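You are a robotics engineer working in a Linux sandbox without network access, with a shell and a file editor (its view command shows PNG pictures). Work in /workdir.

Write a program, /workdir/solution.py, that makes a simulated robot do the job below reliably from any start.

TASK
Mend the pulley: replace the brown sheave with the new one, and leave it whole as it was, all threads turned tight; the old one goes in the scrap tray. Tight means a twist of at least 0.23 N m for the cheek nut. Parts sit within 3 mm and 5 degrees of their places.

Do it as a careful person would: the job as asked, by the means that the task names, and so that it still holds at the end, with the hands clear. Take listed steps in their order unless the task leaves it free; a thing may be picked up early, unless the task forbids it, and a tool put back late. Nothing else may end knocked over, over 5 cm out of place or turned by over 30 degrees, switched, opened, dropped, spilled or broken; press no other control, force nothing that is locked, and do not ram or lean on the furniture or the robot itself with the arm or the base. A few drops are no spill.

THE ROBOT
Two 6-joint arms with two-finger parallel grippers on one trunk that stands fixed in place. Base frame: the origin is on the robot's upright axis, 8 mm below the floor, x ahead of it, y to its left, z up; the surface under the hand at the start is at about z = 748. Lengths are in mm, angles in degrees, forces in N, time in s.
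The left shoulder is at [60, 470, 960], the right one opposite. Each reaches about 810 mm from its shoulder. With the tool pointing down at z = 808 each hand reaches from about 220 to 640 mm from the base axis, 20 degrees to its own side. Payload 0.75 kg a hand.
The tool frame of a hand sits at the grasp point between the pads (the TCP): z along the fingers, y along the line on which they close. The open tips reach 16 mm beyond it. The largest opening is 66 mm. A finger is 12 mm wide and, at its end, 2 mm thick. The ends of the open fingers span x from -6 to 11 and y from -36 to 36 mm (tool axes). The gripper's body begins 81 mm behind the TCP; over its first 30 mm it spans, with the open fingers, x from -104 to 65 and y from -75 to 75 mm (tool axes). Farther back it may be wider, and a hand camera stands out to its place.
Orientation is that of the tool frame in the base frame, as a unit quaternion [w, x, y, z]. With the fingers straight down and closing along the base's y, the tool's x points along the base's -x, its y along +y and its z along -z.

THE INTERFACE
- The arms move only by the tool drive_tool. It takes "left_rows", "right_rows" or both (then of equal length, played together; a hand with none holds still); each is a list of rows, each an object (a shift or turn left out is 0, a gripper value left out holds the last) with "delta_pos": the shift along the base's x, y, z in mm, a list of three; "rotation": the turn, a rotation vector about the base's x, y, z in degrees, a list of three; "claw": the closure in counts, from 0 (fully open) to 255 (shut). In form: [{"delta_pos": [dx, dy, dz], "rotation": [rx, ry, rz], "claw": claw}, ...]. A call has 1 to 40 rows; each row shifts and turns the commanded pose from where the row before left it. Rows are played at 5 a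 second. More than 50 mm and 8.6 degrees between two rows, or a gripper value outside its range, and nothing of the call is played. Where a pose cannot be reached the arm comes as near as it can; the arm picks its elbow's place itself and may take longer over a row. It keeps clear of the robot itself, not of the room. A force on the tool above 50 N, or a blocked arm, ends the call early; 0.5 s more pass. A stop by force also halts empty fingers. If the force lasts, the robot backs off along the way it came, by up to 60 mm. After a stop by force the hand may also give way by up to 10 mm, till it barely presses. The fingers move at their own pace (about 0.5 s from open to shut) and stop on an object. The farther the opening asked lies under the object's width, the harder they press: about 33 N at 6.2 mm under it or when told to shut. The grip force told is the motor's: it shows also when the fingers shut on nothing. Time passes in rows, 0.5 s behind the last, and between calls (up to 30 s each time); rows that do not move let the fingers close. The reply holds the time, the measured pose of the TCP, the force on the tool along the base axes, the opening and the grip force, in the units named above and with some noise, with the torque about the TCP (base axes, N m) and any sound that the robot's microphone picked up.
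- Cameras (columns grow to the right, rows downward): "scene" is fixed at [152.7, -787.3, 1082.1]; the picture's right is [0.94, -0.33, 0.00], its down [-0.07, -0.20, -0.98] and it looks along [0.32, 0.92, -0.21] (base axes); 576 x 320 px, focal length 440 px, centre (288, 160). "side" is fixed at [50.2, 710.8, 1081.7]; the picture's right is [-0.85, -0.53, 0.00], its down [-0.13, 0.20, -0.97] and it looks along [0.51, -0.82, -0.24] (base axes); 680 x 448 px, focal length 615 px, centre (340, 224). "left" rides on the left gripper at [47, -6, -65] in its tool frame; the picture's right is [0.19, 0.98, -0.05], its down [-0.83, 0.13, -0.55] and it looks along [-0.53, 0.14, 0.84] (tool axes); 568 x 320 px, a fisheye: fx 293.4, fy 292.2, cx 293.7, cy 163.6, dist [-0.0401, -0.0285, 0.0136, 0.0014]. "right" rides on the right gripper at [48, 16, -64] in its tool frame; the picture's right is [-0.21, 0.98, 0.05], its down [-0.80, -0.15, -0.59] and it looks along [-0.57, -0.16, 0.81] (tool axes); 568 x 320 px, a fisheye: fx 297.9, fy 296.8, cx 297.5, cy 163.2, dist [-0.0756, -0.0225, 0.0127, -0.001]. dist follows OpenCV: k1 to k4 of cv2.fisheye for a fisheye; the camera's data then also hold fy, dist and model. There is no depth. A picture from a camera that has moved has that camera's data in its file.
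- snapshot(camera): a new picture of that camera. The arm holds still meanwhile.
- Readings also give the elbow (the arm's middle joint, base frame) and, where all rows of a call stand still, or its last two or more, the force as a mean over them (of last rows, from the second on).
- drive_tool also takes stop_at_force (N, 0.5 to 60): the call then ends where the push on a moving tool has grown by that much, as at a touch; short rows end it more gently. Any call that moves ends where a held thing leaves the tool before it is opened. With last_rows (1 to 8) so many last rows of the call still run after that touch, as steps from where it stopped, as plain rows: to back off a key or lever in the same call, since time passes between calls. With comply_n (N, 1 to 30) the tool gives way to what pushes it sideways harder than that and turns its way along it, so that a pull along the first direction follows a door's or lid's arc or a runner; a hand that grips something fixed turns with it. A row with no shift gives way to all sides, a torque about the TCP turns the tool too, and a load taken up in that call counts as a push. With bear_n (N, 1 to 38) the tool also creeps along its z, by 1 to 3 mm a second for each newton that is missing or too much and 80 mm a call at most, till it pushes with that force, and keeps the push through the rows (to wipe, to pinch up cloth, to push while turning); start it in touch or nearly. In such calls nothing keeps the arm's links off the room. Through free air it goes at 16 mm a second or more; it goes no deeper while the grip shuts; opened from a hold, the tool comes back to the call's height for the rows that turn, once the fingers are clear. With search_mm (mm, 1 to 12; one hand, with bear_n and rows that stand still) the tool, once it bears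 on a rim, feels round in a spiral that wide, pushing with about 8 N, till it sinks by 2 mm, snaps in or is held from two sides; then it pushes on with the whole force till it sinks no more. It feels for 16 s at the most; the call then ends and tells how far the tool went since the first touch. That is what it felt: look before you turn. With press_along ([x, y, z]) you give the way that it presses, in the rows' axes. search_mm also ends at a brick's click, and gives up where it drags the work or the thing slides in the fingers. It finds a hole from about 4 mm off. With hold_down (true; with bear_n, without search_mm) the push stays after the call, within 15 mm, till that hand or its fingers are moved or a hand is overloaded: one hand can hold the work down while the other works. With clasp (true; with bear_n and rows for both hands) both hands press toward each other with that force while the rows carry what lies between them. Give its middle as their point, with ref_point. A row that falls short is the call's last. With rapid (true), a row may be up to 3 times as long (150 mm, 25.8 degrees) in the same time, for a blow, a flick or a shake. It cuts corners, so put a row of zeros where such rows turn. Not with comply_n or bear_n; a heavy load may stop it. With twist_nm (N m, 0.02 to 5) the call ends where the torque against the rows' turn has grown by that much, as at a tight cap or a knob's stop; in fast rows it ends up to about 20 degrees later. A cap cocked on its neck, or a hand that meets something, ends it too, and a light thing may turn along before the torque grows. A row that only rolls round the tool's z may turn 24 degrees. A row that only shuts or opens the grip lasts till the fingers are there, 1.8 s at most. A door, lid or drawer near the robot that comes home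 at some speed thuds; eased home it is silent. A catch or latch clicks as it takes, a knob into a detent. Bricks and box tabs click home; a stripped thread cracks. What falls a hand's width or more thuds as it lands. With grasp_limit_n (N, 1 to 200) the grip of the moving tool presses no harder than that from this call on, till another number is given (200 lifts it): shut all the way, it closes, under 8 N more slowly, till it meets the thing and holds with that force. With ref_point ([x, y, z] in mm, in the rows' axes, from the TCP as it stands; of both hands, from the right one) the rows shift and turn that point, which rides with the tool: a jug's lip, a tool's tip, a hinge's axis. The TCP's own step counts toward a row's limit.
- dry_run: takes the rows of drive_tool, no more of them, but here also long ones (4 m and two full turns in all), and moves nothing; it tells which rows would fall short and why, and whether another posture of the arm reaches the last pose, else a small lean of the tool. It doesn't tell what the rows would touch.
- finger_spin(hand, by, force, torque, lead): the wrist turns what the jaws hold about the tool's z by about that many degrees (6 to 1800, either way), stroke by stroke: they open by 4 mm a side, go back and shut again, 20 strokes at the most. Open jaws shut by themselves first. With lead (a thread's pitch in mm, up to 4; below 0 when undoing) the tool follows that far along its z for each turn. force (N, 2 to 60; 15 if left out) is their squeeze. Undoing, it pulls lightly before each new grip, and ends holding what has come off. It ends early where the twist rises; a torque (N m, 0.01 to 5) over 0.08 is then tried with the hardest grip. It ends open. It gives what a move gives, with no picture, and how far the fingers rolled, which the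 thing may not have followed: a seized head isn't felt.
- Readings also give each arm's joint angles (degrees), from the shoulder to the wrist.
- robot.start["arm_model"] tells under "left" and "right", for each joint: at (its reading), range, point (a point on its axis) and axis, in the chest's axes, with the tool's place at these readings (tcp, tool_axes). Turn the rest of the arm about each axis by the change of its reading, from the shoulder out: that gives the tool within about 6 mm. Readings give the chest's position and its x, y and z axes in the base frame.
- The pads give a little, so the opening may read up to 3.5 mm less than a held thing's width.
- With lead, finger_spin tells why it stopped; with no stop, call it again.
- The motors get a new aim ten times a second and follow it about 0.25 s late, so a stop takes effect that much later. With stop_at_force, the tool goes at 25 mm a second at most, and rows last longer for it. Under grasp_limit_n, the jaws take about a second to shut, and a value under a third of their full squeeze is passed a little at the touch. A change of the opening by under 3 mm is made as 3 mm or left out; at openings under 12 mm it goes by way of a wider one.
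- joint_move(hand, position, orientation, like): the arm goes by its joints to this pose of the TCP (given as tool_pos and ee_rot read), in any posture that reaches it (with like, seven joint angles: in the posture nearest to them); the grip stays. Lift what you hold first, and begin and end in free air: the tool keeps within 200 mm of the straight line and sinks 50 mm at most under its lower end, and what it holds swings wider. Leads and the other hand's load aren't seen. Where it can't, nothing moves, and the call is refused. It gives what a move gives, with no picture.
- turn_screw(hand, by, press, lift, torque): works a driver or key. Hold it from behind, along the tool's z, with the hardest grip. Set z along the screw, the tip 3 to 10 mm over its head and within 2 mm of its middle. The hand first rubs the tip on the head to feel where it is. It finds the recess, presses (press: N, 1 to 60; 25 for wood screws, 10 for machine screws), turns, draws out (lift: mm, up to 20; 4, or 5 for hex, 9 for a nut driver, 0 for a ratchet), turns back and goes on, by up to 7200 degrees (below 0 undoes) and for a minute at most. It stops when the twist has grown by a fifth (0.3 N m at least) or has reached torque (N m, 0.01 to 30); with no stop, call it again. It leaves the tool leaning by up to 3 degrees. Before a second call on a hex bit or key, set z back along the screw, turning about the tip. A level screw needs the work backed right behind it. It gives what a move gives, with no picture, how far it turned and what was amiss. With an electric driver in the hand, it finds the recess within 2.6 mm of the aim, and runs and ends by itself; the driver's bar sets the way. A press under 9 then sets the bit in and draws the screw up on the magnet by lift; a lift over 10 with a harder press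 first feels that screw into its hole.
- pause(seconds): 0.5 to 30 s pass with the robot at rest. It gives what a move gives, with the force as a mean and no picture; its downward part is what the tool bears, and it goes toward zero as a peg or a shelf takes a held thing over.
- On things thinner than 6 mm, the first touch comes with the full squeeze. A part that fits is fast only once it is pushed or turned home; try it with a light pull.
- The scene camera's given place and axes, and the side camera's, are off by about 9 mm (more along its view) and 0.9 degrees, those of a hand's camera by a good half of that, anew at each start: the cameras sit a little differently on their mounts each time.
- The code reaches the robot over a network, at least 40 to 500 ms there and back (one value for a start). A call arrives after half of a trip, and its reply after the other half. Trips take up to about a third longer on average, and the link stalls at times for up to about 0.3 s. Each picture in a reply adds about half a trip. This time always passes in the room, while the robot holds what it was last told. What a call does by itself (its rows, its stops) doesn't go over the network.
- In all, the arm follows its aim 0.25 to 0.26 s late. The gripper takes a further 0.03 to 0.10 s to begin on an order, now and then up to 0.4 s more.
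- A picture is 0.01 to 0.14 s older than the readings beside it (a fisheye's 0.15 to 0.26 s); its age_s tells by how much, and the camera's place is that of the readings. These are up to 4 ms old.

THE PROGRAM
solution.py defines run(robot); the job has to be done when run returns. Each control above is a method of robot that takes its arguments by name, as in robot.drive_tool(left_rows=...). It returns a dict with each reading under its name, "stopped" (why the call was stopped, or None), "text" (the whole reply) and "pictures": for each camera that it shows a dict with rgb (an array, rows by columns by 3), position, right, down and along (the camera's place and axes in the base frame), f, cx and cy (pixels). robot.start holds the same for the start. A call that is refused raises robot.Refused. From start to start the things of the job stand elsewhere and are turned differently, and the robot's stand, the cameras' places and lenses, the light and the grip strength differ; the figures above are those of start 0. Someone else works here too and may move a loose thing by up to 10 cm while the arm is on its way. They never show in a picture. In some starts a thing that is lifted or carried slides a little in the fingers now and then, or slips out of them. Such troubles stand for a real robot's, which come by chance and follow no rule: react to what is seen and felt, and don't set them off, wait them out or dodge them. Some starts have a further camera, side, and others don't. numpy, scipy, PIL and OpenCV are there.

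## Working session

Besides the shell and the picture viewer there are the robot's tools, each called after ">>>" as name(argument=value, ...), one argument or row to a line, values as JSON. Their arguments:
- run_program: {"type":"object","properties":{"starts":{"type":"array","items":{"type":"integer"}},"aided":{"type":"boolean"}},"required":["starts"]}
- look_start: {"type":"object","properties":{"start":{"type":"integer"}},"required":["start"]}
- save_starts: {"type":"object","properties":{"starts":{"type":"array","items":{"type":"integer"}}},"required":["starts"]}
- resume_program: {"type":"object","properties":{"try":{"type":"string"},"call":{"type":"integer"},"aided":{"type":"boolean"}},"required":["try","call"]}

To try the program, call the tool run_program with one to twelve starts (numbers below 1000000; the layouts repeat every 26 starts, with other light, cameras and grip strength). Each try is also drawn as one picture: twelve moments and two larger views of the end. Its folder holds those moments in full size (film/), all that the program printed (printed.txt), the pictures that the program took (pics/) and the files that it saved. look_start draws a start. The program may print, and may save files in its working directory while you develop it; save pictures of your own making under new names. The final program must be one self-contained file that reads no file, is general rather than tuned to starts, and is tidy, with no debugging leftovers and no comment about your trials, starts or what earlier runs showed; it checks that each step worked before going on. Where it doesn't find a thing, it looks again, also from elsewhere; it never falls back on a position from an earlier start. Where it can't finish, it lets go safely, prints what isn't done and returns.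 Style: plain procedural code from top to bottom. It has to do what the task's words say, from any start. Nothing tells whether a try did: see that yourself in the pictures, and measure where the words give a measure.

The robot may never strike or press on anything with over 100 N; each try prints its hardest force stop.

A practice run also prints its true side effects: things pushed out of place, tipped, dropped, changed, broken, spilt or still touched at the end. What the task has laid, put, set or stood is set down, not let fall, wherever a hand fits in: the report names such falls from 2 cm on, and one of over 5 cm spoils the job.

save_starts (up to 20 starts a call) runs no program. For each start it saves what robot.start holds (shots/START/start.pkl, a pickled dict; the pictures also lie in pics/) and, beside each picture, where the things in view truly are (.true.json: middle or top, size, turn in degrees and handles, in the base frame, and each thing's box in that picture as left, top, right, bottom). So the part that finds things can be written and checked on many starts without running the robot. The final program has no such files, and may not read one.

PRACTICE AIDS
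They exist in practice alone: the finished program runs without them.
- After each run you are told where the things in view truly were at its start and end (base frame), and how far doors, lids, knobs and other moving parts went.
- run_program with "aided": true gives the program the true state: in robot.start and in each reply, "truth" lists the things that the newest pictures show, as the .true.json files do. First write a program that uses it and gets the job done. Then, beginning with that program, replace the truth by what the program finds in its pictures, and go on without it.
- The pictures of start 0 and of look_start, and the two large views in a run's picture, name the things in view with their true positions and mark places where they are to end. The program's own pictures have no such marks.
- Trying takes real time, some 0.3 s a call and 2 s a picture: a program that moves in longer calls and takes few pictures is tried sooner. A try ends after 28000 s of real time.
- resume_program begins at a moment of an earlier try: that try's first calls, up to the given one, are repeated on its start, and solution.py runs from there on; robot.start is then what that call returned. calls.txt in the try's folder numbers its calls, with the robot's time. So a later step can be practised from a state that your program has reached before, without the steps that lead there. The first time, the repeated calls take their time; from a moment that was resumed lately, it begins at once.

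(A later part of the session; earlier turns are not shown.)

View /workdir/view/a.png

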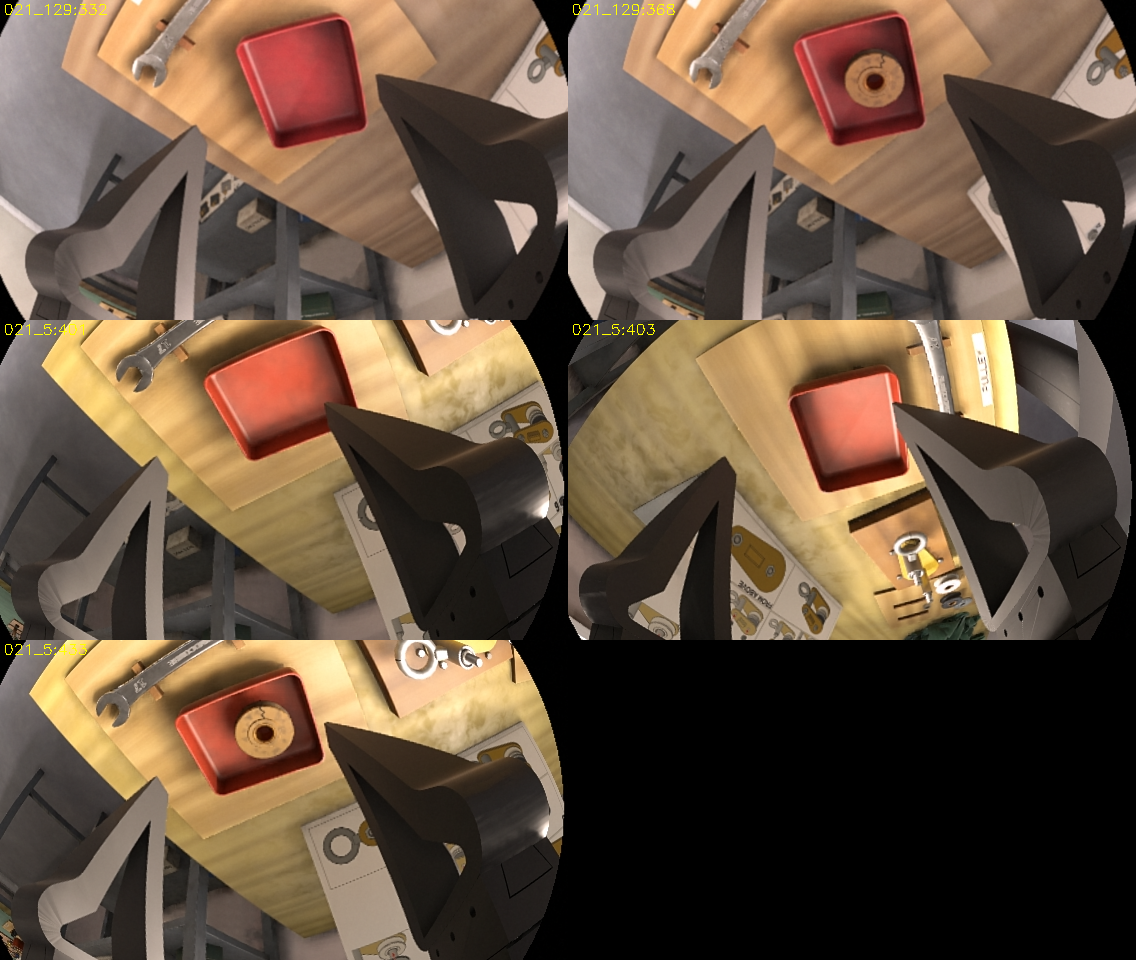

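```bash
cd /workdir && wc -l src/*.py && ls runs | tail -30
```

```text
  291 src/a_arm.py
  289 src/b_see.py
  138 src/c_cal.py
  282 src/d_parts.py
  250 src/e_hands.py
  206 src/f_nuts.py
   56 src/g_main.py
 1512 total
016_start59
016_start60
016_start61
016_start62
016_start64
016_start67
016_start68
016_start70
020_start101
020_start108
020_start127
020_start146
020_start24
020_start5
020_start53
020_start56
020_start61
020_start70
021_start101
021_start104
021_start108
021_start125
021_start126
021_start127
021_start129
021_start146
021_start149
021_start24
021_start5
021_start70
```

```bash
cd /workdir && cat src/a_arm.py src/b_see.py
```

```text
"""Mend the pulley: take it apart, swap the brown sheave for the new one, build it up again."""
import cv2
import numpy as np
from scipy.ndimage import gaussian_filter1d
from scipy.spatial.transform import Rotation

RAD = np.pi / 180
UP = np.array([0.0, 0.0, 1.0])
JOINTS = [0, 1, 3, 4, 5, 6]
PLAY = np.array([0.1, 1.0, 0.42, 0.08, 0.2, 0.06])    # how far a joint trails its aim, degrees
GIVE = np.array([0.3, 0.39, 0.23, 0.4, 0.4, 1.0])     # degrees for each N m
FINE = np.array([0.03, 0.04, 0.05, 0.08, 0.08, 0.3])  # joint errors that are left alone

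REACH = 570.0  # from shoulder to wrist; farther out the elbow is too straight to work well
RANGE = 640.0  # from the shoulder's upright to the farthest thing that a leaning hand can take
BENCH = 748.0  # rough height of the bench, until it is measured
SPAN = 80.0    # from the sheaves' post to the eye's post
THREAD = 9.0   # how far a nut rises before it is free
PITCH = 1.5
TIGHT = 0.23   # N m that a nut must have taken
AJAR, LIGHT, SHUT = 24.5, 14.5, 0.0  # jaw openings round a nut: clear of it, a light grip, the hardest grip

# A finger in the tool frame, y counted from half the opening: slices (z, x range, y range) and sharp edges.
FINGER = [(16, (-1.3, 8.5), (0, 2)), (-12, (-11.5, 14.1), (2, 14.2)), (-35, (-20, 19), (4, 26)), (-62, (-30, 25), (4, 50))]
FINGER_EDGES = [((-1.3, -0.1, 16), (8.5, -0.1, 16), 5, (0, 0, 1)), ((-1.3, -0.1, 16), (-11.5, 2.75, -12), 8, (-1, 0, 0)),
                ((-11.5, 2.75, -12), (-19.9, 5.1, -35), 5, (-1, 0, 0)), ((8.5, 2.0, 16), (14.1, 14.2, -12), 9, (1, 0, 0))]
# Distance, swing about the upright, tilt and jaw opening of the views that calibrate an arm.
CALIBRATION_VIEWS = [(160, 0, (0, 0), 30), (85, 10, (0, 14), 66), (80, 80, (0, 0), 66), (85, 155, (10, 0), 40),
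                     (150, 100, (15, -10), 40), (80, 0, (14, -14), 20), (140, -70, (10, 12), 20),
                     (80, -150, (0, 0), 50), (70, -70, (0, 0), 50)]
BRIGHT = (0.0, 1.0, 0.0)
YELLOW = (0.4, 0.6, -1.0)
RED = (1.0, -1.0, 0.0)
BROWN = (1.0, 0.0, -1.0)
STEEL = (-1.0, 0.0, 1.0)

W = {}      # what is known about the robot and the work
ARMS = {}


def turn(vector):
    """Rotation matrix of a rotation vector in degrees."""
    return cv2.Rodrigues(np.asarray(vector, float) * RAD)[0]


def turn_of(matrix):
    """Rotation vector, in degrees, of a rotation matrix."""
    return Rotation.from_matrix(matrix).as_rotvec(degrees=True)


def length(vector):
    return np.linalg.norm(vector, axis=-1)


def unit(vector):
    vector = np.asarray(vector, float)
    return vector / (length(vector)[..., None] + 1e-12)


def bearing(vector):
    return np.arctan2(vector[1], vector[0]) / RAD


def heading(angle):
    return np.array([np.cos(angle * RAD), np.sin(angle * RAD), 0.0])


def wrap(angle, period=360):
    return (angle + period / 2) % period - period / 2


# ---------------------------------------------------------------- the arms

def forward(hand, q):
    """Tool position, tool axes and Jacobian (per degree) at joint angles q."""
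    arm = ARMS[hand]
    rot, shift, axes, points = np.eye(3), np.zeros(3), [], []
    for axis, point, angle in zip(arm["axis"], arm["point"], q - arm["at"]):
        axes.append(rot @ axis)
        points.append(rot @ point + shift)
        rot = rot @ turn(axis * angle)
        shift = points[-1] - rot @ point
    pos = rot @ arm["tcp"] + shift
    axes = np.array(axes)
    return pos, rot @ arm["tool"], np.vstack([np.cross(axes, pos - points).T * RAD, axes.T])


def inverse(hand, pos, rot, q):
    """Joint angles near q that give this tool pose."""
    q = np.array(q, float)
    for _ in range(60):
        p, r, jac = forward(hand, q)
        miss = np.r_[pos - p, turn_of(rot @ r.T)]
        if abs(miss).max() < 0.005:
            break
        step = np.linalg.solve(jac.T @ jac + 1e-4 * np.eye(6), jac.T @ miss)
        q += step * min(1, 15 / (abs(step).max() + 1e-9))
    return q


def sag(hand, q, press=0.0):
    """How far the aim of each joint must lie from its angle to bear the arm's weight and to press down."""
    return forward(hand, q)[2][2] * ([0, 0.13, 0.06, 0, 0.1, 0] - press * GIVE / RAD / 1000)


def take_readings(reply):
    W["reply"] = reply
    for hand, arm in ARMS.items():
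        q = np.array(reply[hand + "_joint angles"], float)[JOINTS]
        pos, rot, jac = forward(hand, q)
        jac = jac[:3]
        q = q + jac.T @ np.linalg.solve(jac @ jac.T + np.eye(3), reply[hand + "_tool_pos"] - pos)
        arm["q"] = q
        arm["force"] = np.array(reply.get(hand + "_mean force", reply[hand + "_wrist_force"]), float)
        arm["torque"] = np.array(reply[hand + "_torque"], float)
        arm["opening"] = float(reply[hand + "_opening"])


def joint_torques(hand):
    """The motors' torques that lie behind the force reading."""
    arm = ARMS[hand]
    _, rot, jac = forward(hand, arm["q"])
    moment = np.cross(-0.2 * rot[:, 2], arm["force"]) + arm["torque"]
    return jac[:3].T @ arm["force"] / RAD / 1000 + jac[3:].T @ moment


def felt_aim(hand):
    """The joint angles that the motors aim at, worked out from their torques."""
    arm = ARMS[hand]
    return arm["q"] + sag(hand, arm["q"]) - GIVE * joint_torques(hand)


def reset_aim(hand):
    ARMS[hand].update(aim=felt_aim(hand), bias=np.zeros(6), way=np.zeros(6))


def set_up(robot):
    W.clear()
    W["robot"] = robot
    chest = np.array(robot.start["chest position"], float)
    axes = Rotation.from_matrix(np.array(robot.start["chest axes"]).T).as_matrix()
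    for hand, model in robot.start["arm_model"].items():
        ARMS[hand] = {
            "at": np.array(model["at"])[JOINTS], "range": np.array(model["range"])[JOINTS],
            "point": np.array(model["point"])[JOINTS] @ axes.T + chest,
            "axis": unit(np.array(model["axis"])[JOINTS]) @ axes.T,
            "tcp": axes @ model["tcp"] + chest,
            "tool": axes @ Rotation.from_matrix(np.array(model["tool_axes"]).T).as_matrix(),
            "zero": np.zeros(6), "skew": np.zeros(6), "play": PLAY.copy()}
    take_readings(robot.start)
    for hand in ARMS:
        reset_aim(hand)


def joints(hand):
    """True joint angles: the readings plus the calibrated zero errors."""
    return ARMS[hand]["q"] + ARMS[hand]["zero"]


def tool(hand):
    return forward(hand, joints(hand))[:2]


def claw_for(opening):
    return float(np.clip(255 * (1 - opening / 66), 0, 255))


def play(hand, steps, learn=0.0, press=0.0, **options):
    """Drive through steps: true joint angles, jaw openings, or None for a rest.

    Each joint is led by its friction and by what it takes to press down with so many newtons.
    In free air, a share of what the joints miss is learnt for the next move.
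    """
    arm = ARMS[hand]
    before = last = q = arm["q"]
    pos, rot, _ = forward(hand, arm["aim"])
    way, rows = np.zeros(6), []
    for step in steps:
        if np.ndim(step) == 0:
            rows.append({"delta_pos": [0, 0, 0]} if step is None else {"claw": claw_for(step)})
            continue
        q = step - arm["zero"]
        moving = abs(q - last) > FINE
        way = np.where(moving, np.sign(q - last), way)
        last = np.where(moving, q, last)
        arm["aim"] = q + sag(hand, q, press) + arm["bias"] + way * arm["play"]
        p, r, _ = forward(hand, arm["aim"])
        shift, twist = p - pos, turn_of(r @ rot.T)
        parts = int(max(length(shift) / 48, length(twist) / (25.5 if options.get("rapid") else 8.5))) + 1
        rows += [{"delta_pos": (shift / parts).tolist(), "rotation": (twist / parts).tolist()}] * parts
        pos, rot = p, r
    for first in range(0, len(rows), 40):
        reply = W["robot"].drive_tool(**{hand + "_rows": rows[first:first + 40]}, **options)
        take_readings(reply)
        if reply["stopped"] or any("out of reach" in key for key in reply):
            take_readings(W["robot"].pause(seconds=0.5))
            reset_aim(hand)
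            return reply["stopped"] or "out of reach"
    miss = learn * np.clip(q - arm["q"], -0.7, 0.7) * ((way != 0) | (abs(arm["q"] - before) > FINE))
    share = np.where(way * arm["way"] < 0, 0.4, 0.1)
    wider = np.clip(arm["play"] + share * way * miss, 0.5 * PLAY, 1.6 * PLAY) - arm["play"]
    arm["play"] += wider
    drift = learn * np.clip(felt_aim(hand) - arm["aim"], -2, 2) / 2
    arm["aim"] = arm["aim"] + drift
    arm["bias"] = np.clip(arm["bias"] + drift + miss - way * wider, -1.2, 1.2)
    arm["way"] = np.where(way != 0, way, arm["way"])
    return None


def posture(hand, pos, rot):
    """Elbow-up joint angles for a tool pose."""
    arm = ARMS[hand]
    base = arm["point"][0]
    sense = arm["axis"][0][2]
    q = np.array([arm["at"][0], 25, 75, 0, 70, 0.0])
    q[0] += sense * wrap(bearing(pos - base) - bearing(arm["point"][4] - base))
    _, r, jac = forward(hand, q)
    q[5] = turn_of(rot @ r.T) @ jac[3:, 5]
    q = inverse(hand, pos, rot, q)
    q[5] = wrap(q[5])
    return q


def line(hand, start, pos, rot, step=30):
    """Joint angles along a straight line of the TCP from the joint angles start to a pose."""
    end = posture(hand, pos, rot)
    origin = forward(hand, start)[0]
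    probe = [forward(hand, start + (end - start) * t)[1] for t in np.linspace(0, 1, 5)]
    swing = 4 * max(length(turn_of(b @ a.T)) for a, b in zip(probe, probe[1:]))
    count = int(max(length(pos - origin) / step, swing / 7.5)) + 1
    path = []
    for t in np.arange(1, count + 1) / count:
        q = start + (end - start) * t
        path.append(inverse(hand, origin + (pos - origin) * t, forward(hand, q)[1], q))
    return path


def move(hand, pos, rot, within=8.0, step=35, opening=None):
    """Go straight to a true tool pose in free air and correct until the TCP is that near."""
    jaws = [] if opening is None or abs(opening - ARMS[hand]["opening"]) < 3 else [opening]
    for attempt in range(6):
        stopped = play(hand, jaws + line(hand, joints(hand), pos, rot, step) + [None], learn=0.5)
        jaws = []
        p, r = tool(hand)
        near = length((p - pos) * [1, 1, 0.5]) < within * (1 + attempt / 5)
        if stopped or (near and length(turn_of(r @ rot.T)) < 1 + within / 2):
            break
    return stopped


def stretch(hand, pos, rot):
    """How far the wrist lies from the shoulder in a tool pose."""
    return length(pos - 200 * rot[:, 2] - ARMS[hand]["point"][1])


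def outward(hand, point):
    return bearing(point - ARMS[hand]["point"][0])


def range_of(hand, points):
    return length((points - ARMS[hand]["point"][0])[..., :2])


def nearest_hand(*points):
    return min(ARMS, key=lambda hand: range_of(hand, np.array(points)).max())


def other_hand(hand):
    return "left" if hand == "right" else "right"


def travel(hand, pos, rot, height, opening=None):
    """Go to a tool pose by a way that keeps the TCP at least that high."""
    here, axes = tool(hand)
    corners = [(np.r_[pos[:2], max(pos[2], height)], rot)]
    if here[2] < height - 5:
        corners.insert(0, (np.r_[here[:2], height], axes))
    if pos[2] < height - 1:
        corners.append((pos, rot))
    steps, q = [], joints(hand)
    for k, corner in enumerate(corners):
        steps += line(hand, q, *corner, step=35 if length((corner[0] - forward(hand, q)[0])[:2]) > 5 else 20)
        q = steps[-1]
        if opening is not None and k == 0 and abs(opening - ARMS[hand]["opening"]) > 3:
            steps.append(opening)
    return play(hand, steps + [None], learn=0.5)


def grip_axes(yaw, lean=0.0):
    """Tool axes with the fingers leaning toward the bearing yaw and closing across it."""
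    return turn([0, 0, yaw]) @ turn([0, 180 - lean, 0])
# ---------------------------------------------------------------- the hand cameras

def make_view(hand, picture):
    """A hand camera's picture together with the joint readings at which it was taken."""
    arm = ARMS[hand]
    axes = Rotation.from_matrix(np.array([picture[k] for k in ("right", "down", "along")]).T).as_matrix()
    if "bracket" not in arm:
        pos, rot, _ = forward(hand, arm["q"])
        arm["bracket"] = rot.T @ (picture["position"] - pos), rot.T @ axes
    rot = axes @ arm["bracket"][1].T
    q = inverse(hand, picture["position"] - rot @ arm["bracket"][0], rot, arm["q"])
    image = cv2.GaussianBlur(np.asarray(picture["rgb"], np.float32), (0, 0), 0.7)
    view = dict(picture, hand=hand, q=q, image=image, opening=arm["opening"])
    mask_fingers(view)
    return view


def look(hand):
    return make_view(hand, W["robot"].snapshot(camera=hand)["pictures"][hand])


def mount(hand):
    """Calibrated place and axes of the camera in the tool frame."""
    arm = ARMS[hand]
    return arm["bracket"][0] + arm["skew"][:3], turn(arm["skew"][3:]) @ arm["bracket"][1]


def tool_in(view):
    return forward(view["hand"], view["q"] + ARMS[view["hand"]]["zero"])[:2]


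def camera(view):
    pos, rot = tool_in(view)
    place, axes = mount(view["hand"])
    return pos + rot @ place, rot @ axes


def project(view, points, eye):
    """Pixels of points, seen by the fisheye with the place and axes eye."""
    x, y, z = np.moveaxis((points - eye[0]) @ eye[1], -1, 0)
    radius = np.hypot(x, y) + 1e-9
    angle = np.minimum(np.arctan2(radius, z), 1.4)
    scale = angle * np.polyval([*view["dist"][::-1], 1], angle ** 2) / radius
    return np.stack([view["cx"] + view["f"] * scale * x, view["cy"] + view["fy"] * scale * y], -1)


def sample(image, pixels):
    flat = np.asarray(pixels, np.float32).reshape(-1, pixels.shape[-2], 2)
    values = cv2.remap(image, flat, None, cv2.INTER_LINEAR, borderMode=cv2.BORDER_REPLICATE)
    return values.reshape(pixels.shape[:-1] + image.shape[2:])


def cover(view, pixels):
    """Mark the hull of these pixels as hidden."""
    hull = cv2.convexHull(np.round(pixels).astype(np.int32))
    cv2.fillConvexPoly(view["open"], hull, 0)
    cv2.polylines(view["open"], [hull], True, 0, 6)


def behind(view, *solids):
    """A copy of a view without what these solids, each given by its corners, hide."""
    view = dict(view, open=view["open"].copy())
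    eye = camera(view)
    for corners in solids:
        corners = corners[unit(corners - eye[0]) @ eye[1][:, 2] > 0.3]
        if len(corners):
            cover(view, project(view, corners, eye))
    return view


def mask_fingers(view):
    rows, columns = np.indices(view["image"].shape[:2])
    view["open"] = (np.hypot(columns - view["cx"], rows - view["cy"]) < 0.93 * view["f"]).astype(np.float32)
    cv2.rectangle(view["open"], (0, 0), view["open"].shape[::-1], 0, 6)
    for side in (-1, 1):
        slices = np.array([[[x, side * (view["opening"] / 2 + y), z] for x in xs for y in ys]
                           for z, xs, ys in FINGER])
        for a, b in zip(slices, slices[1:]):
            cover(view, project(view, np.linspace(a, b, 5).reshape(-1, 3), mount(view["hand"])))


# ---------------------------------------------------------------- outlines and their fit

def polygon(corners, z, step=2.5, drop=0.0):
    """Edge points of an anticlockwise polygon: place, tangent, outward normal, depth of the wall."""
    edges = []
    for a, b in zip(corners, np.roll(corners, -1, 0)):
        count = max(round(length(b - a) / step), 1)
        dx, dy = unit(b - a)
        edges += [[*(a + (b - a) * (k + 0.5) / count), z, dx, dy, 0, dy, -dx, 0, drop] for k in range(count)]
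    return np.array(edges)


def ring(radius, count, first=0.0):
    return radius * np.array([heading(first + 360 * k / count) for k in range(count)])


def drum(top, radius, height):
    return top + np.vstack([ring(radius, 16), ring(radius, 16) - height * UP])


def circle(radius, z, count, x=0.0):
    return polygon(ring(radius / np.cos(np.pi / count), count)[:, :2] + [x, 0], z, step=100)


def cheek_outline(z):
    corners = np.vstack([ring(33, 20), ring(18, 20) + [SPAN, 0, 0]])[:, :2].astype(np.float32)
    return polygon(cv2.convexHull(corners)[:, 0].astype(float), z, 3, 1.5)


def finger_outline(opening):
    edges = []
    for side in (-1, 1):
        for a, b, count, out in FINGER_EDGES:
            a, b = (np.array([a, b]) + [0, opening / 2, 0]) * [1, side, 1]
            edges += [[*p, *unit(b - a), *out, 0] for p in np.linspace(a, b, count + 2)[1:-1]]
    return np.array(edges)


def tint_of(colours, tint):
    return np.log(colours + 16) @ np.float32(tint)


def edge_lines(view, eye, outline, pos, rot):
    """Pixels of an outline, with the directions along it and outward across it."""
    points = outline[:, :3] + 0.1 * np.array([0 * outline[:, :3], outline[:, 3:6], outline[:, 6:9]])
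    pixels, ahead, out = project(view, pos + points @ rot.T, eye)
    along = unit(ahead - pixels)
    across = along[:, ::-1] * [-1, 1]
    return pixels, along, across * np.sign(np.sum(across * (out - pixels), 1))[:, None]


def find_edges(view, eye, outline, pos, rot, reach, tint=None):
    """Look across each edge point of an outline for the picture's edge, up to reach pixels away.

    With a tint, only edges count where the inside has more of it, except in glare.
    """
    facing = np.sum(outline[:, 6:9] * unit((eye[0] - pos) @ rot - outline[:, :3]), 1)
    own = outline[:, :3] - np.outer(outline[:, 9] * (facing > 0), UP)
    pixels, along, across = edge_lines(view, eye, np.c_[own, outline[:, 3:]], pos, rot)
    steps = np.arange(-reach - 3, reach + 3.1, 0.25)
    grid = pixels[:, None] + across[:, None] * steps[:, None]
    profile = sum(sample(view["image"], grid + k * along[:, None]) for k in (-1, 0, 1)) / 3
    slope = 4 * gaussian_filter1d(profile, 2, axis=1, order=1)[:, 11:-11]
    strength = length(slope) / np.sqrt(3)
    if tint is not None:
        shade = tint_of(profile, tint)
        glare = np.minimum(profile[:, :-22, 1], profile[:, 22:, 1]) > 215
        strength = np.where(glare, strength, -(slope @ np.float32(tint)) * (shade[:, :-22] - shade[:, 22:] > 0.1))
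    left, middle, right = strength[:, :-2], strength[:, 1:-1], strength[:, 2:]
    steps = steps[12:-12]
    peaks = (middle > left) & (middle >= right) & (middle > 1.5) & (left > 0) & (right > 0)
    best = np.argmax(peaks * np.sqrt(abs(middle)) * np.exp(-(steps / reach) ** 2 / 2), 1)
    pick = np.arange(len(best)), best
    offset = steps[best] + (left[pick] - right[pick]) / (left + right - 2 * middle - 1e-6)[pick] / 8
    seen = sample(view["open"], pixels) > 0.5
    good = peaks[pick] & seen
    return {"own": own[good], "pixels": (pixels + across * offset[:, None])[good], "across": across[good],
            "noise": np.where((facing > 0.05) & (outline[:, 9] > 0), 1.2, 0.4)[good], "seen": int(seen.sum())}


def edge_misses(view, eye, edges, pos, rot):
    pixels = project(view, pos + edges["own"] @ rot.T, eye)
    return np.sum((pixels - edges["pixels"]) * edges["across"], 1) / edges["noise"]


def solve(misses, start, slack, width, rounds=3):
    """Robust least squares for parameters that lie within about slack of zero."""
    x, slack = np.array(start, float), np.asarray(slack, float)
    for _ in range(rounds):
        now = misses(x)
        jac = np.array([(misses(x + 1e-3 * e) - now) / 1e-3 for e in np.eye(len(x))])
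        weighted = jac / (1 + (now / width) ** 2) ** 2 / 4
        x -= np.linalg.solve(weighted @ jac.T + np.diag(slack ** -2), weighted @ now + x / slack ** 2)
    return x


def fit(views, outline, pos, rot, slack, tint=None, reach=8):
    """Fit an outline to the views; slack tells how freely it shifts and turns in its own axes.

    Returns its pose, the share of its points in view, the share of those that lie on an edge, and a score.
    """
    eyes = [camera(view) for view in views]
    x = np.zeros(6)

    def pose(x):
        return pos + rot @ x[:3], rot @ turn(x[3:])

    def misses(x):
        place, axes = pose(x)
        return np.concatenate([edge_misses(*each, place, axes) for each in zip(views, eyes, found)])

    for width in np.geomspace(reach, 2, 6):
        found = [find_edges(v, eye, outline, *pose(x), round(width), tint) for v, eye in zip(views, eyes)]
        x = solve(misses, x, slack, 1.5 * width)
    seen = sum(edges["seen"] for edges in found)
    match = np.sum(abs(misses(x)) < 2) / (seen + 3)
    seen /= len(outline) * len(views)
    return {"pos": pose(x)[0], "rot": pose(x)[1], "match": match, "seen": seen, "score": match * seen ** 0.5}


def plan_view(view, centre, radius, cell):
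    """The picture as seen from above on the level plane through centre: places, colours, visibility."""
    steps = np.arange(-radius, radius + cell / 2, cell)
    places = centre + np.stack(np.meshgrid(steps, steps, [0]), -1)[:, :, 0]
    eye = camera(view)
    pixels = project(view, places, eye)
    return places, sample(view["image"], pixels), sample(view["open"], pixels) * (unit(eye[0] - places)[..., 2] > 0.5)


def candidates(views, outline, centre, radius, yaws, tint=None, count=5):
    """The level poses near centre, and at its height, where an outline matches the views best."""
    extent = length(outline[:, :2]).max()
    cell = float(np.clip(extent / 25, 0.6, 2.0))
    half = int(extent / cell) + 2
    field, seen = 0, 0
    for view in views:
        places, colours, visible = plan_view(view, centre, radius + extent, cell)
        shade = np.log(colours + 16) if tint is None else tint_of(colours, tint)
        shade = cv2.GaussianBlur(shade, (0, 0), 0.8)
        slope = np.gradient(shade, axis=1) + 1j * np.gradient(shade, axis=0)
        if tint is None:
            slope = np.sum(slope ** 2, -1)
        field = field + visible * slope / (abs(slope) + (0.003 if tint is None else 0.05))
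        seen = seen + visible
    scores = []
    for yaw in yaws:
        points, normals = outline[:, :3] @ turn([0, 0, -yaw]), outline[:, 6:9] @ turn([0, 0, -yaw])
        normals = normals[:, 0] + 1j * normals[:, 1]
        kernel = np.zeros((2 * half + 1, 2 * half + 1), np.complex64)
        cells = np.round(points[:, 1::-1] / cell).astype(int) + half
        np.add.at(kernel, tuple(cells.T), normals ** 2 if tint is None else -normals)
        real, imaginary, weight = (cv2.filter2D(np.float32(a), -1, np.float32(k), borderType=cv2.BORDER_CONSTANT)
                                   for a, k in ((field.real, kernel.real), (field.imag, kernel.imag), (seen, abs(kernel))))
        scores.append((real + imaginary) / (weight + 0.3 * len(outline)))
    best, which = np.max(scores, 0), np.argmax(scores, 0)
    best[length(places - centre) > radius] = -1
    found = []
    for _ in range(count):
        spot = np.unravel_index(best.argmax(), best.shape)
        if best[spot] > 0.1:
            found.append((places[spot], turn([0, 0, yaws[which[spot]]])))
        best[length(places - places[spot]) < extent / 5] = -1
    return found


def search(view, outline, centres, radius, yaws, slack, tint=None, count=3):
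    """Fitted poses of an outline round each of these centres, the best first."""
    found = [fit([view], outline, pos, rot, slack, tint)
             for centre in centres for pos, rot in candidates([view], outline, centre, radius, yaws, tint, count)]
    return sorted(found, key=lambda guess: -guess["score"])


def mean_tint(view, points, tint):
    pixels = project(view, points, camera(view))
    seen = sample(view["open"], pixels) > 0.5
    return np.median(tint_of(sample(view["image"], pixels)[seen], tint)) if seen.any() else 0.0


# An outline has its origin in the part's top face; the pulley's is that of its upper cheek, on the sheaves' post.
CHEEK = cheek_outline(0)
LOWER_CHEEK = cheek_outline(-53)
RIB = polygon(np.array([[57.6, -8], [57.6, 8], [22.4, 8], [22.4, -8]]), 11, 2.5)
POSTS = np.vstack([circle(radius, z, count, x) for x in (0, SPAN) for radius, z, count in ((4.2, 12, 10), (8, -4, 14))])
HEXAGON = polygon(ring(9.8, 6)[:, :2], 0, 1.6)
TRAY = polygon(np.array([[59.0, -49], [59, 49], [-59, 49], [-59, -49]]), 0, 4, 14)
# A part counts as seen from a match of "least" on. Feet are circles (x, radius) that cover it.
# The fingertips go deeper by depth than the grip point, at any yaw that is a multiple of the period.
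KINDS = {
    "nut": {"outline": np.vstack([HEXAGON, circle(5.15, 0, 14)]), "yaws": range(0, 60, 10), "least": 0.72,
            "feet": [(0, 10)], "height": 8,
            "grip": (0, 0, -4), "depth": 3.0, "width": 17, "open": 28, "period": 60},
    "cheek": {"outline": np.vstack([CHEEK, RIB, circle(5.5, 0, 14), circle(5.5, 0, 14, SPAN)]),
              "yaws": range(0, 360, 5), "least": 0.55, "feet": [(0, 33), (40, 26), (80, 18)], "height": 4,
              "grip": (40, 0, 5.5), "depth": 4.3, "width": 16, "open": 32, "period": 180},
    "sheave": {"outline": np.vstack([circle(28, -2.3, 56), circle(11, 0, 20)]), "yaws": [0], "least": 0.52,
               "feet": [(0, 28)], "height": 20,
               "grip": (0, 0, -10), "depth": 8.5, "width": 56, "open": 66, "period": 15},
    "divider": {"outline": np.vstack([circle(28, -2.5, 56), circle(9, 0, 18)]), "yaws": [0], "least": 0.62,
                "feet": [(0, 28)], "height": 8,
                "grip": (0, 0, -4), "depth": 2.1, "width": 56, "open": 66, "period": 15}}
# The lifting eye swivels round its post; its outline is the middle line of its round bar.
EYE = {"outline": circle(18.5, -28, 36, 44), "bar": 4.5, "grip": (44, 0, -28), "depth": 7.0, "open": 66, "period": 180}
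# The jig, posts, studs and lifting eye as blocks: middle of the top, half sizes, corner radius, height.
FRAME = [((49.5, 0, -58), (107.5, 60), 0, 24), ((0, 0, -4), (0, 0), 8, 49), ((0, 0, 12), (0, 0), 5, 16),
         ((SPAN, 0, -4), (0, 0), 13, 49), ((SPAN, 0, 12), (0, 0), 5, 16), ((SPAN + 44, 0, -24), (0, 0), 23, 10)]
TRAY_BLOCKS = [((x, y, z), (60 - abs(x), 50 - abs(y)), 0, 30 + z)
               for x, y, z in ((58, 0, 0), (-58, 0, 0), (0, 48, 0), (0, -48, 0), (0, 0, -26))]
BOARD = 9.0  # thickness of the parts boards
```

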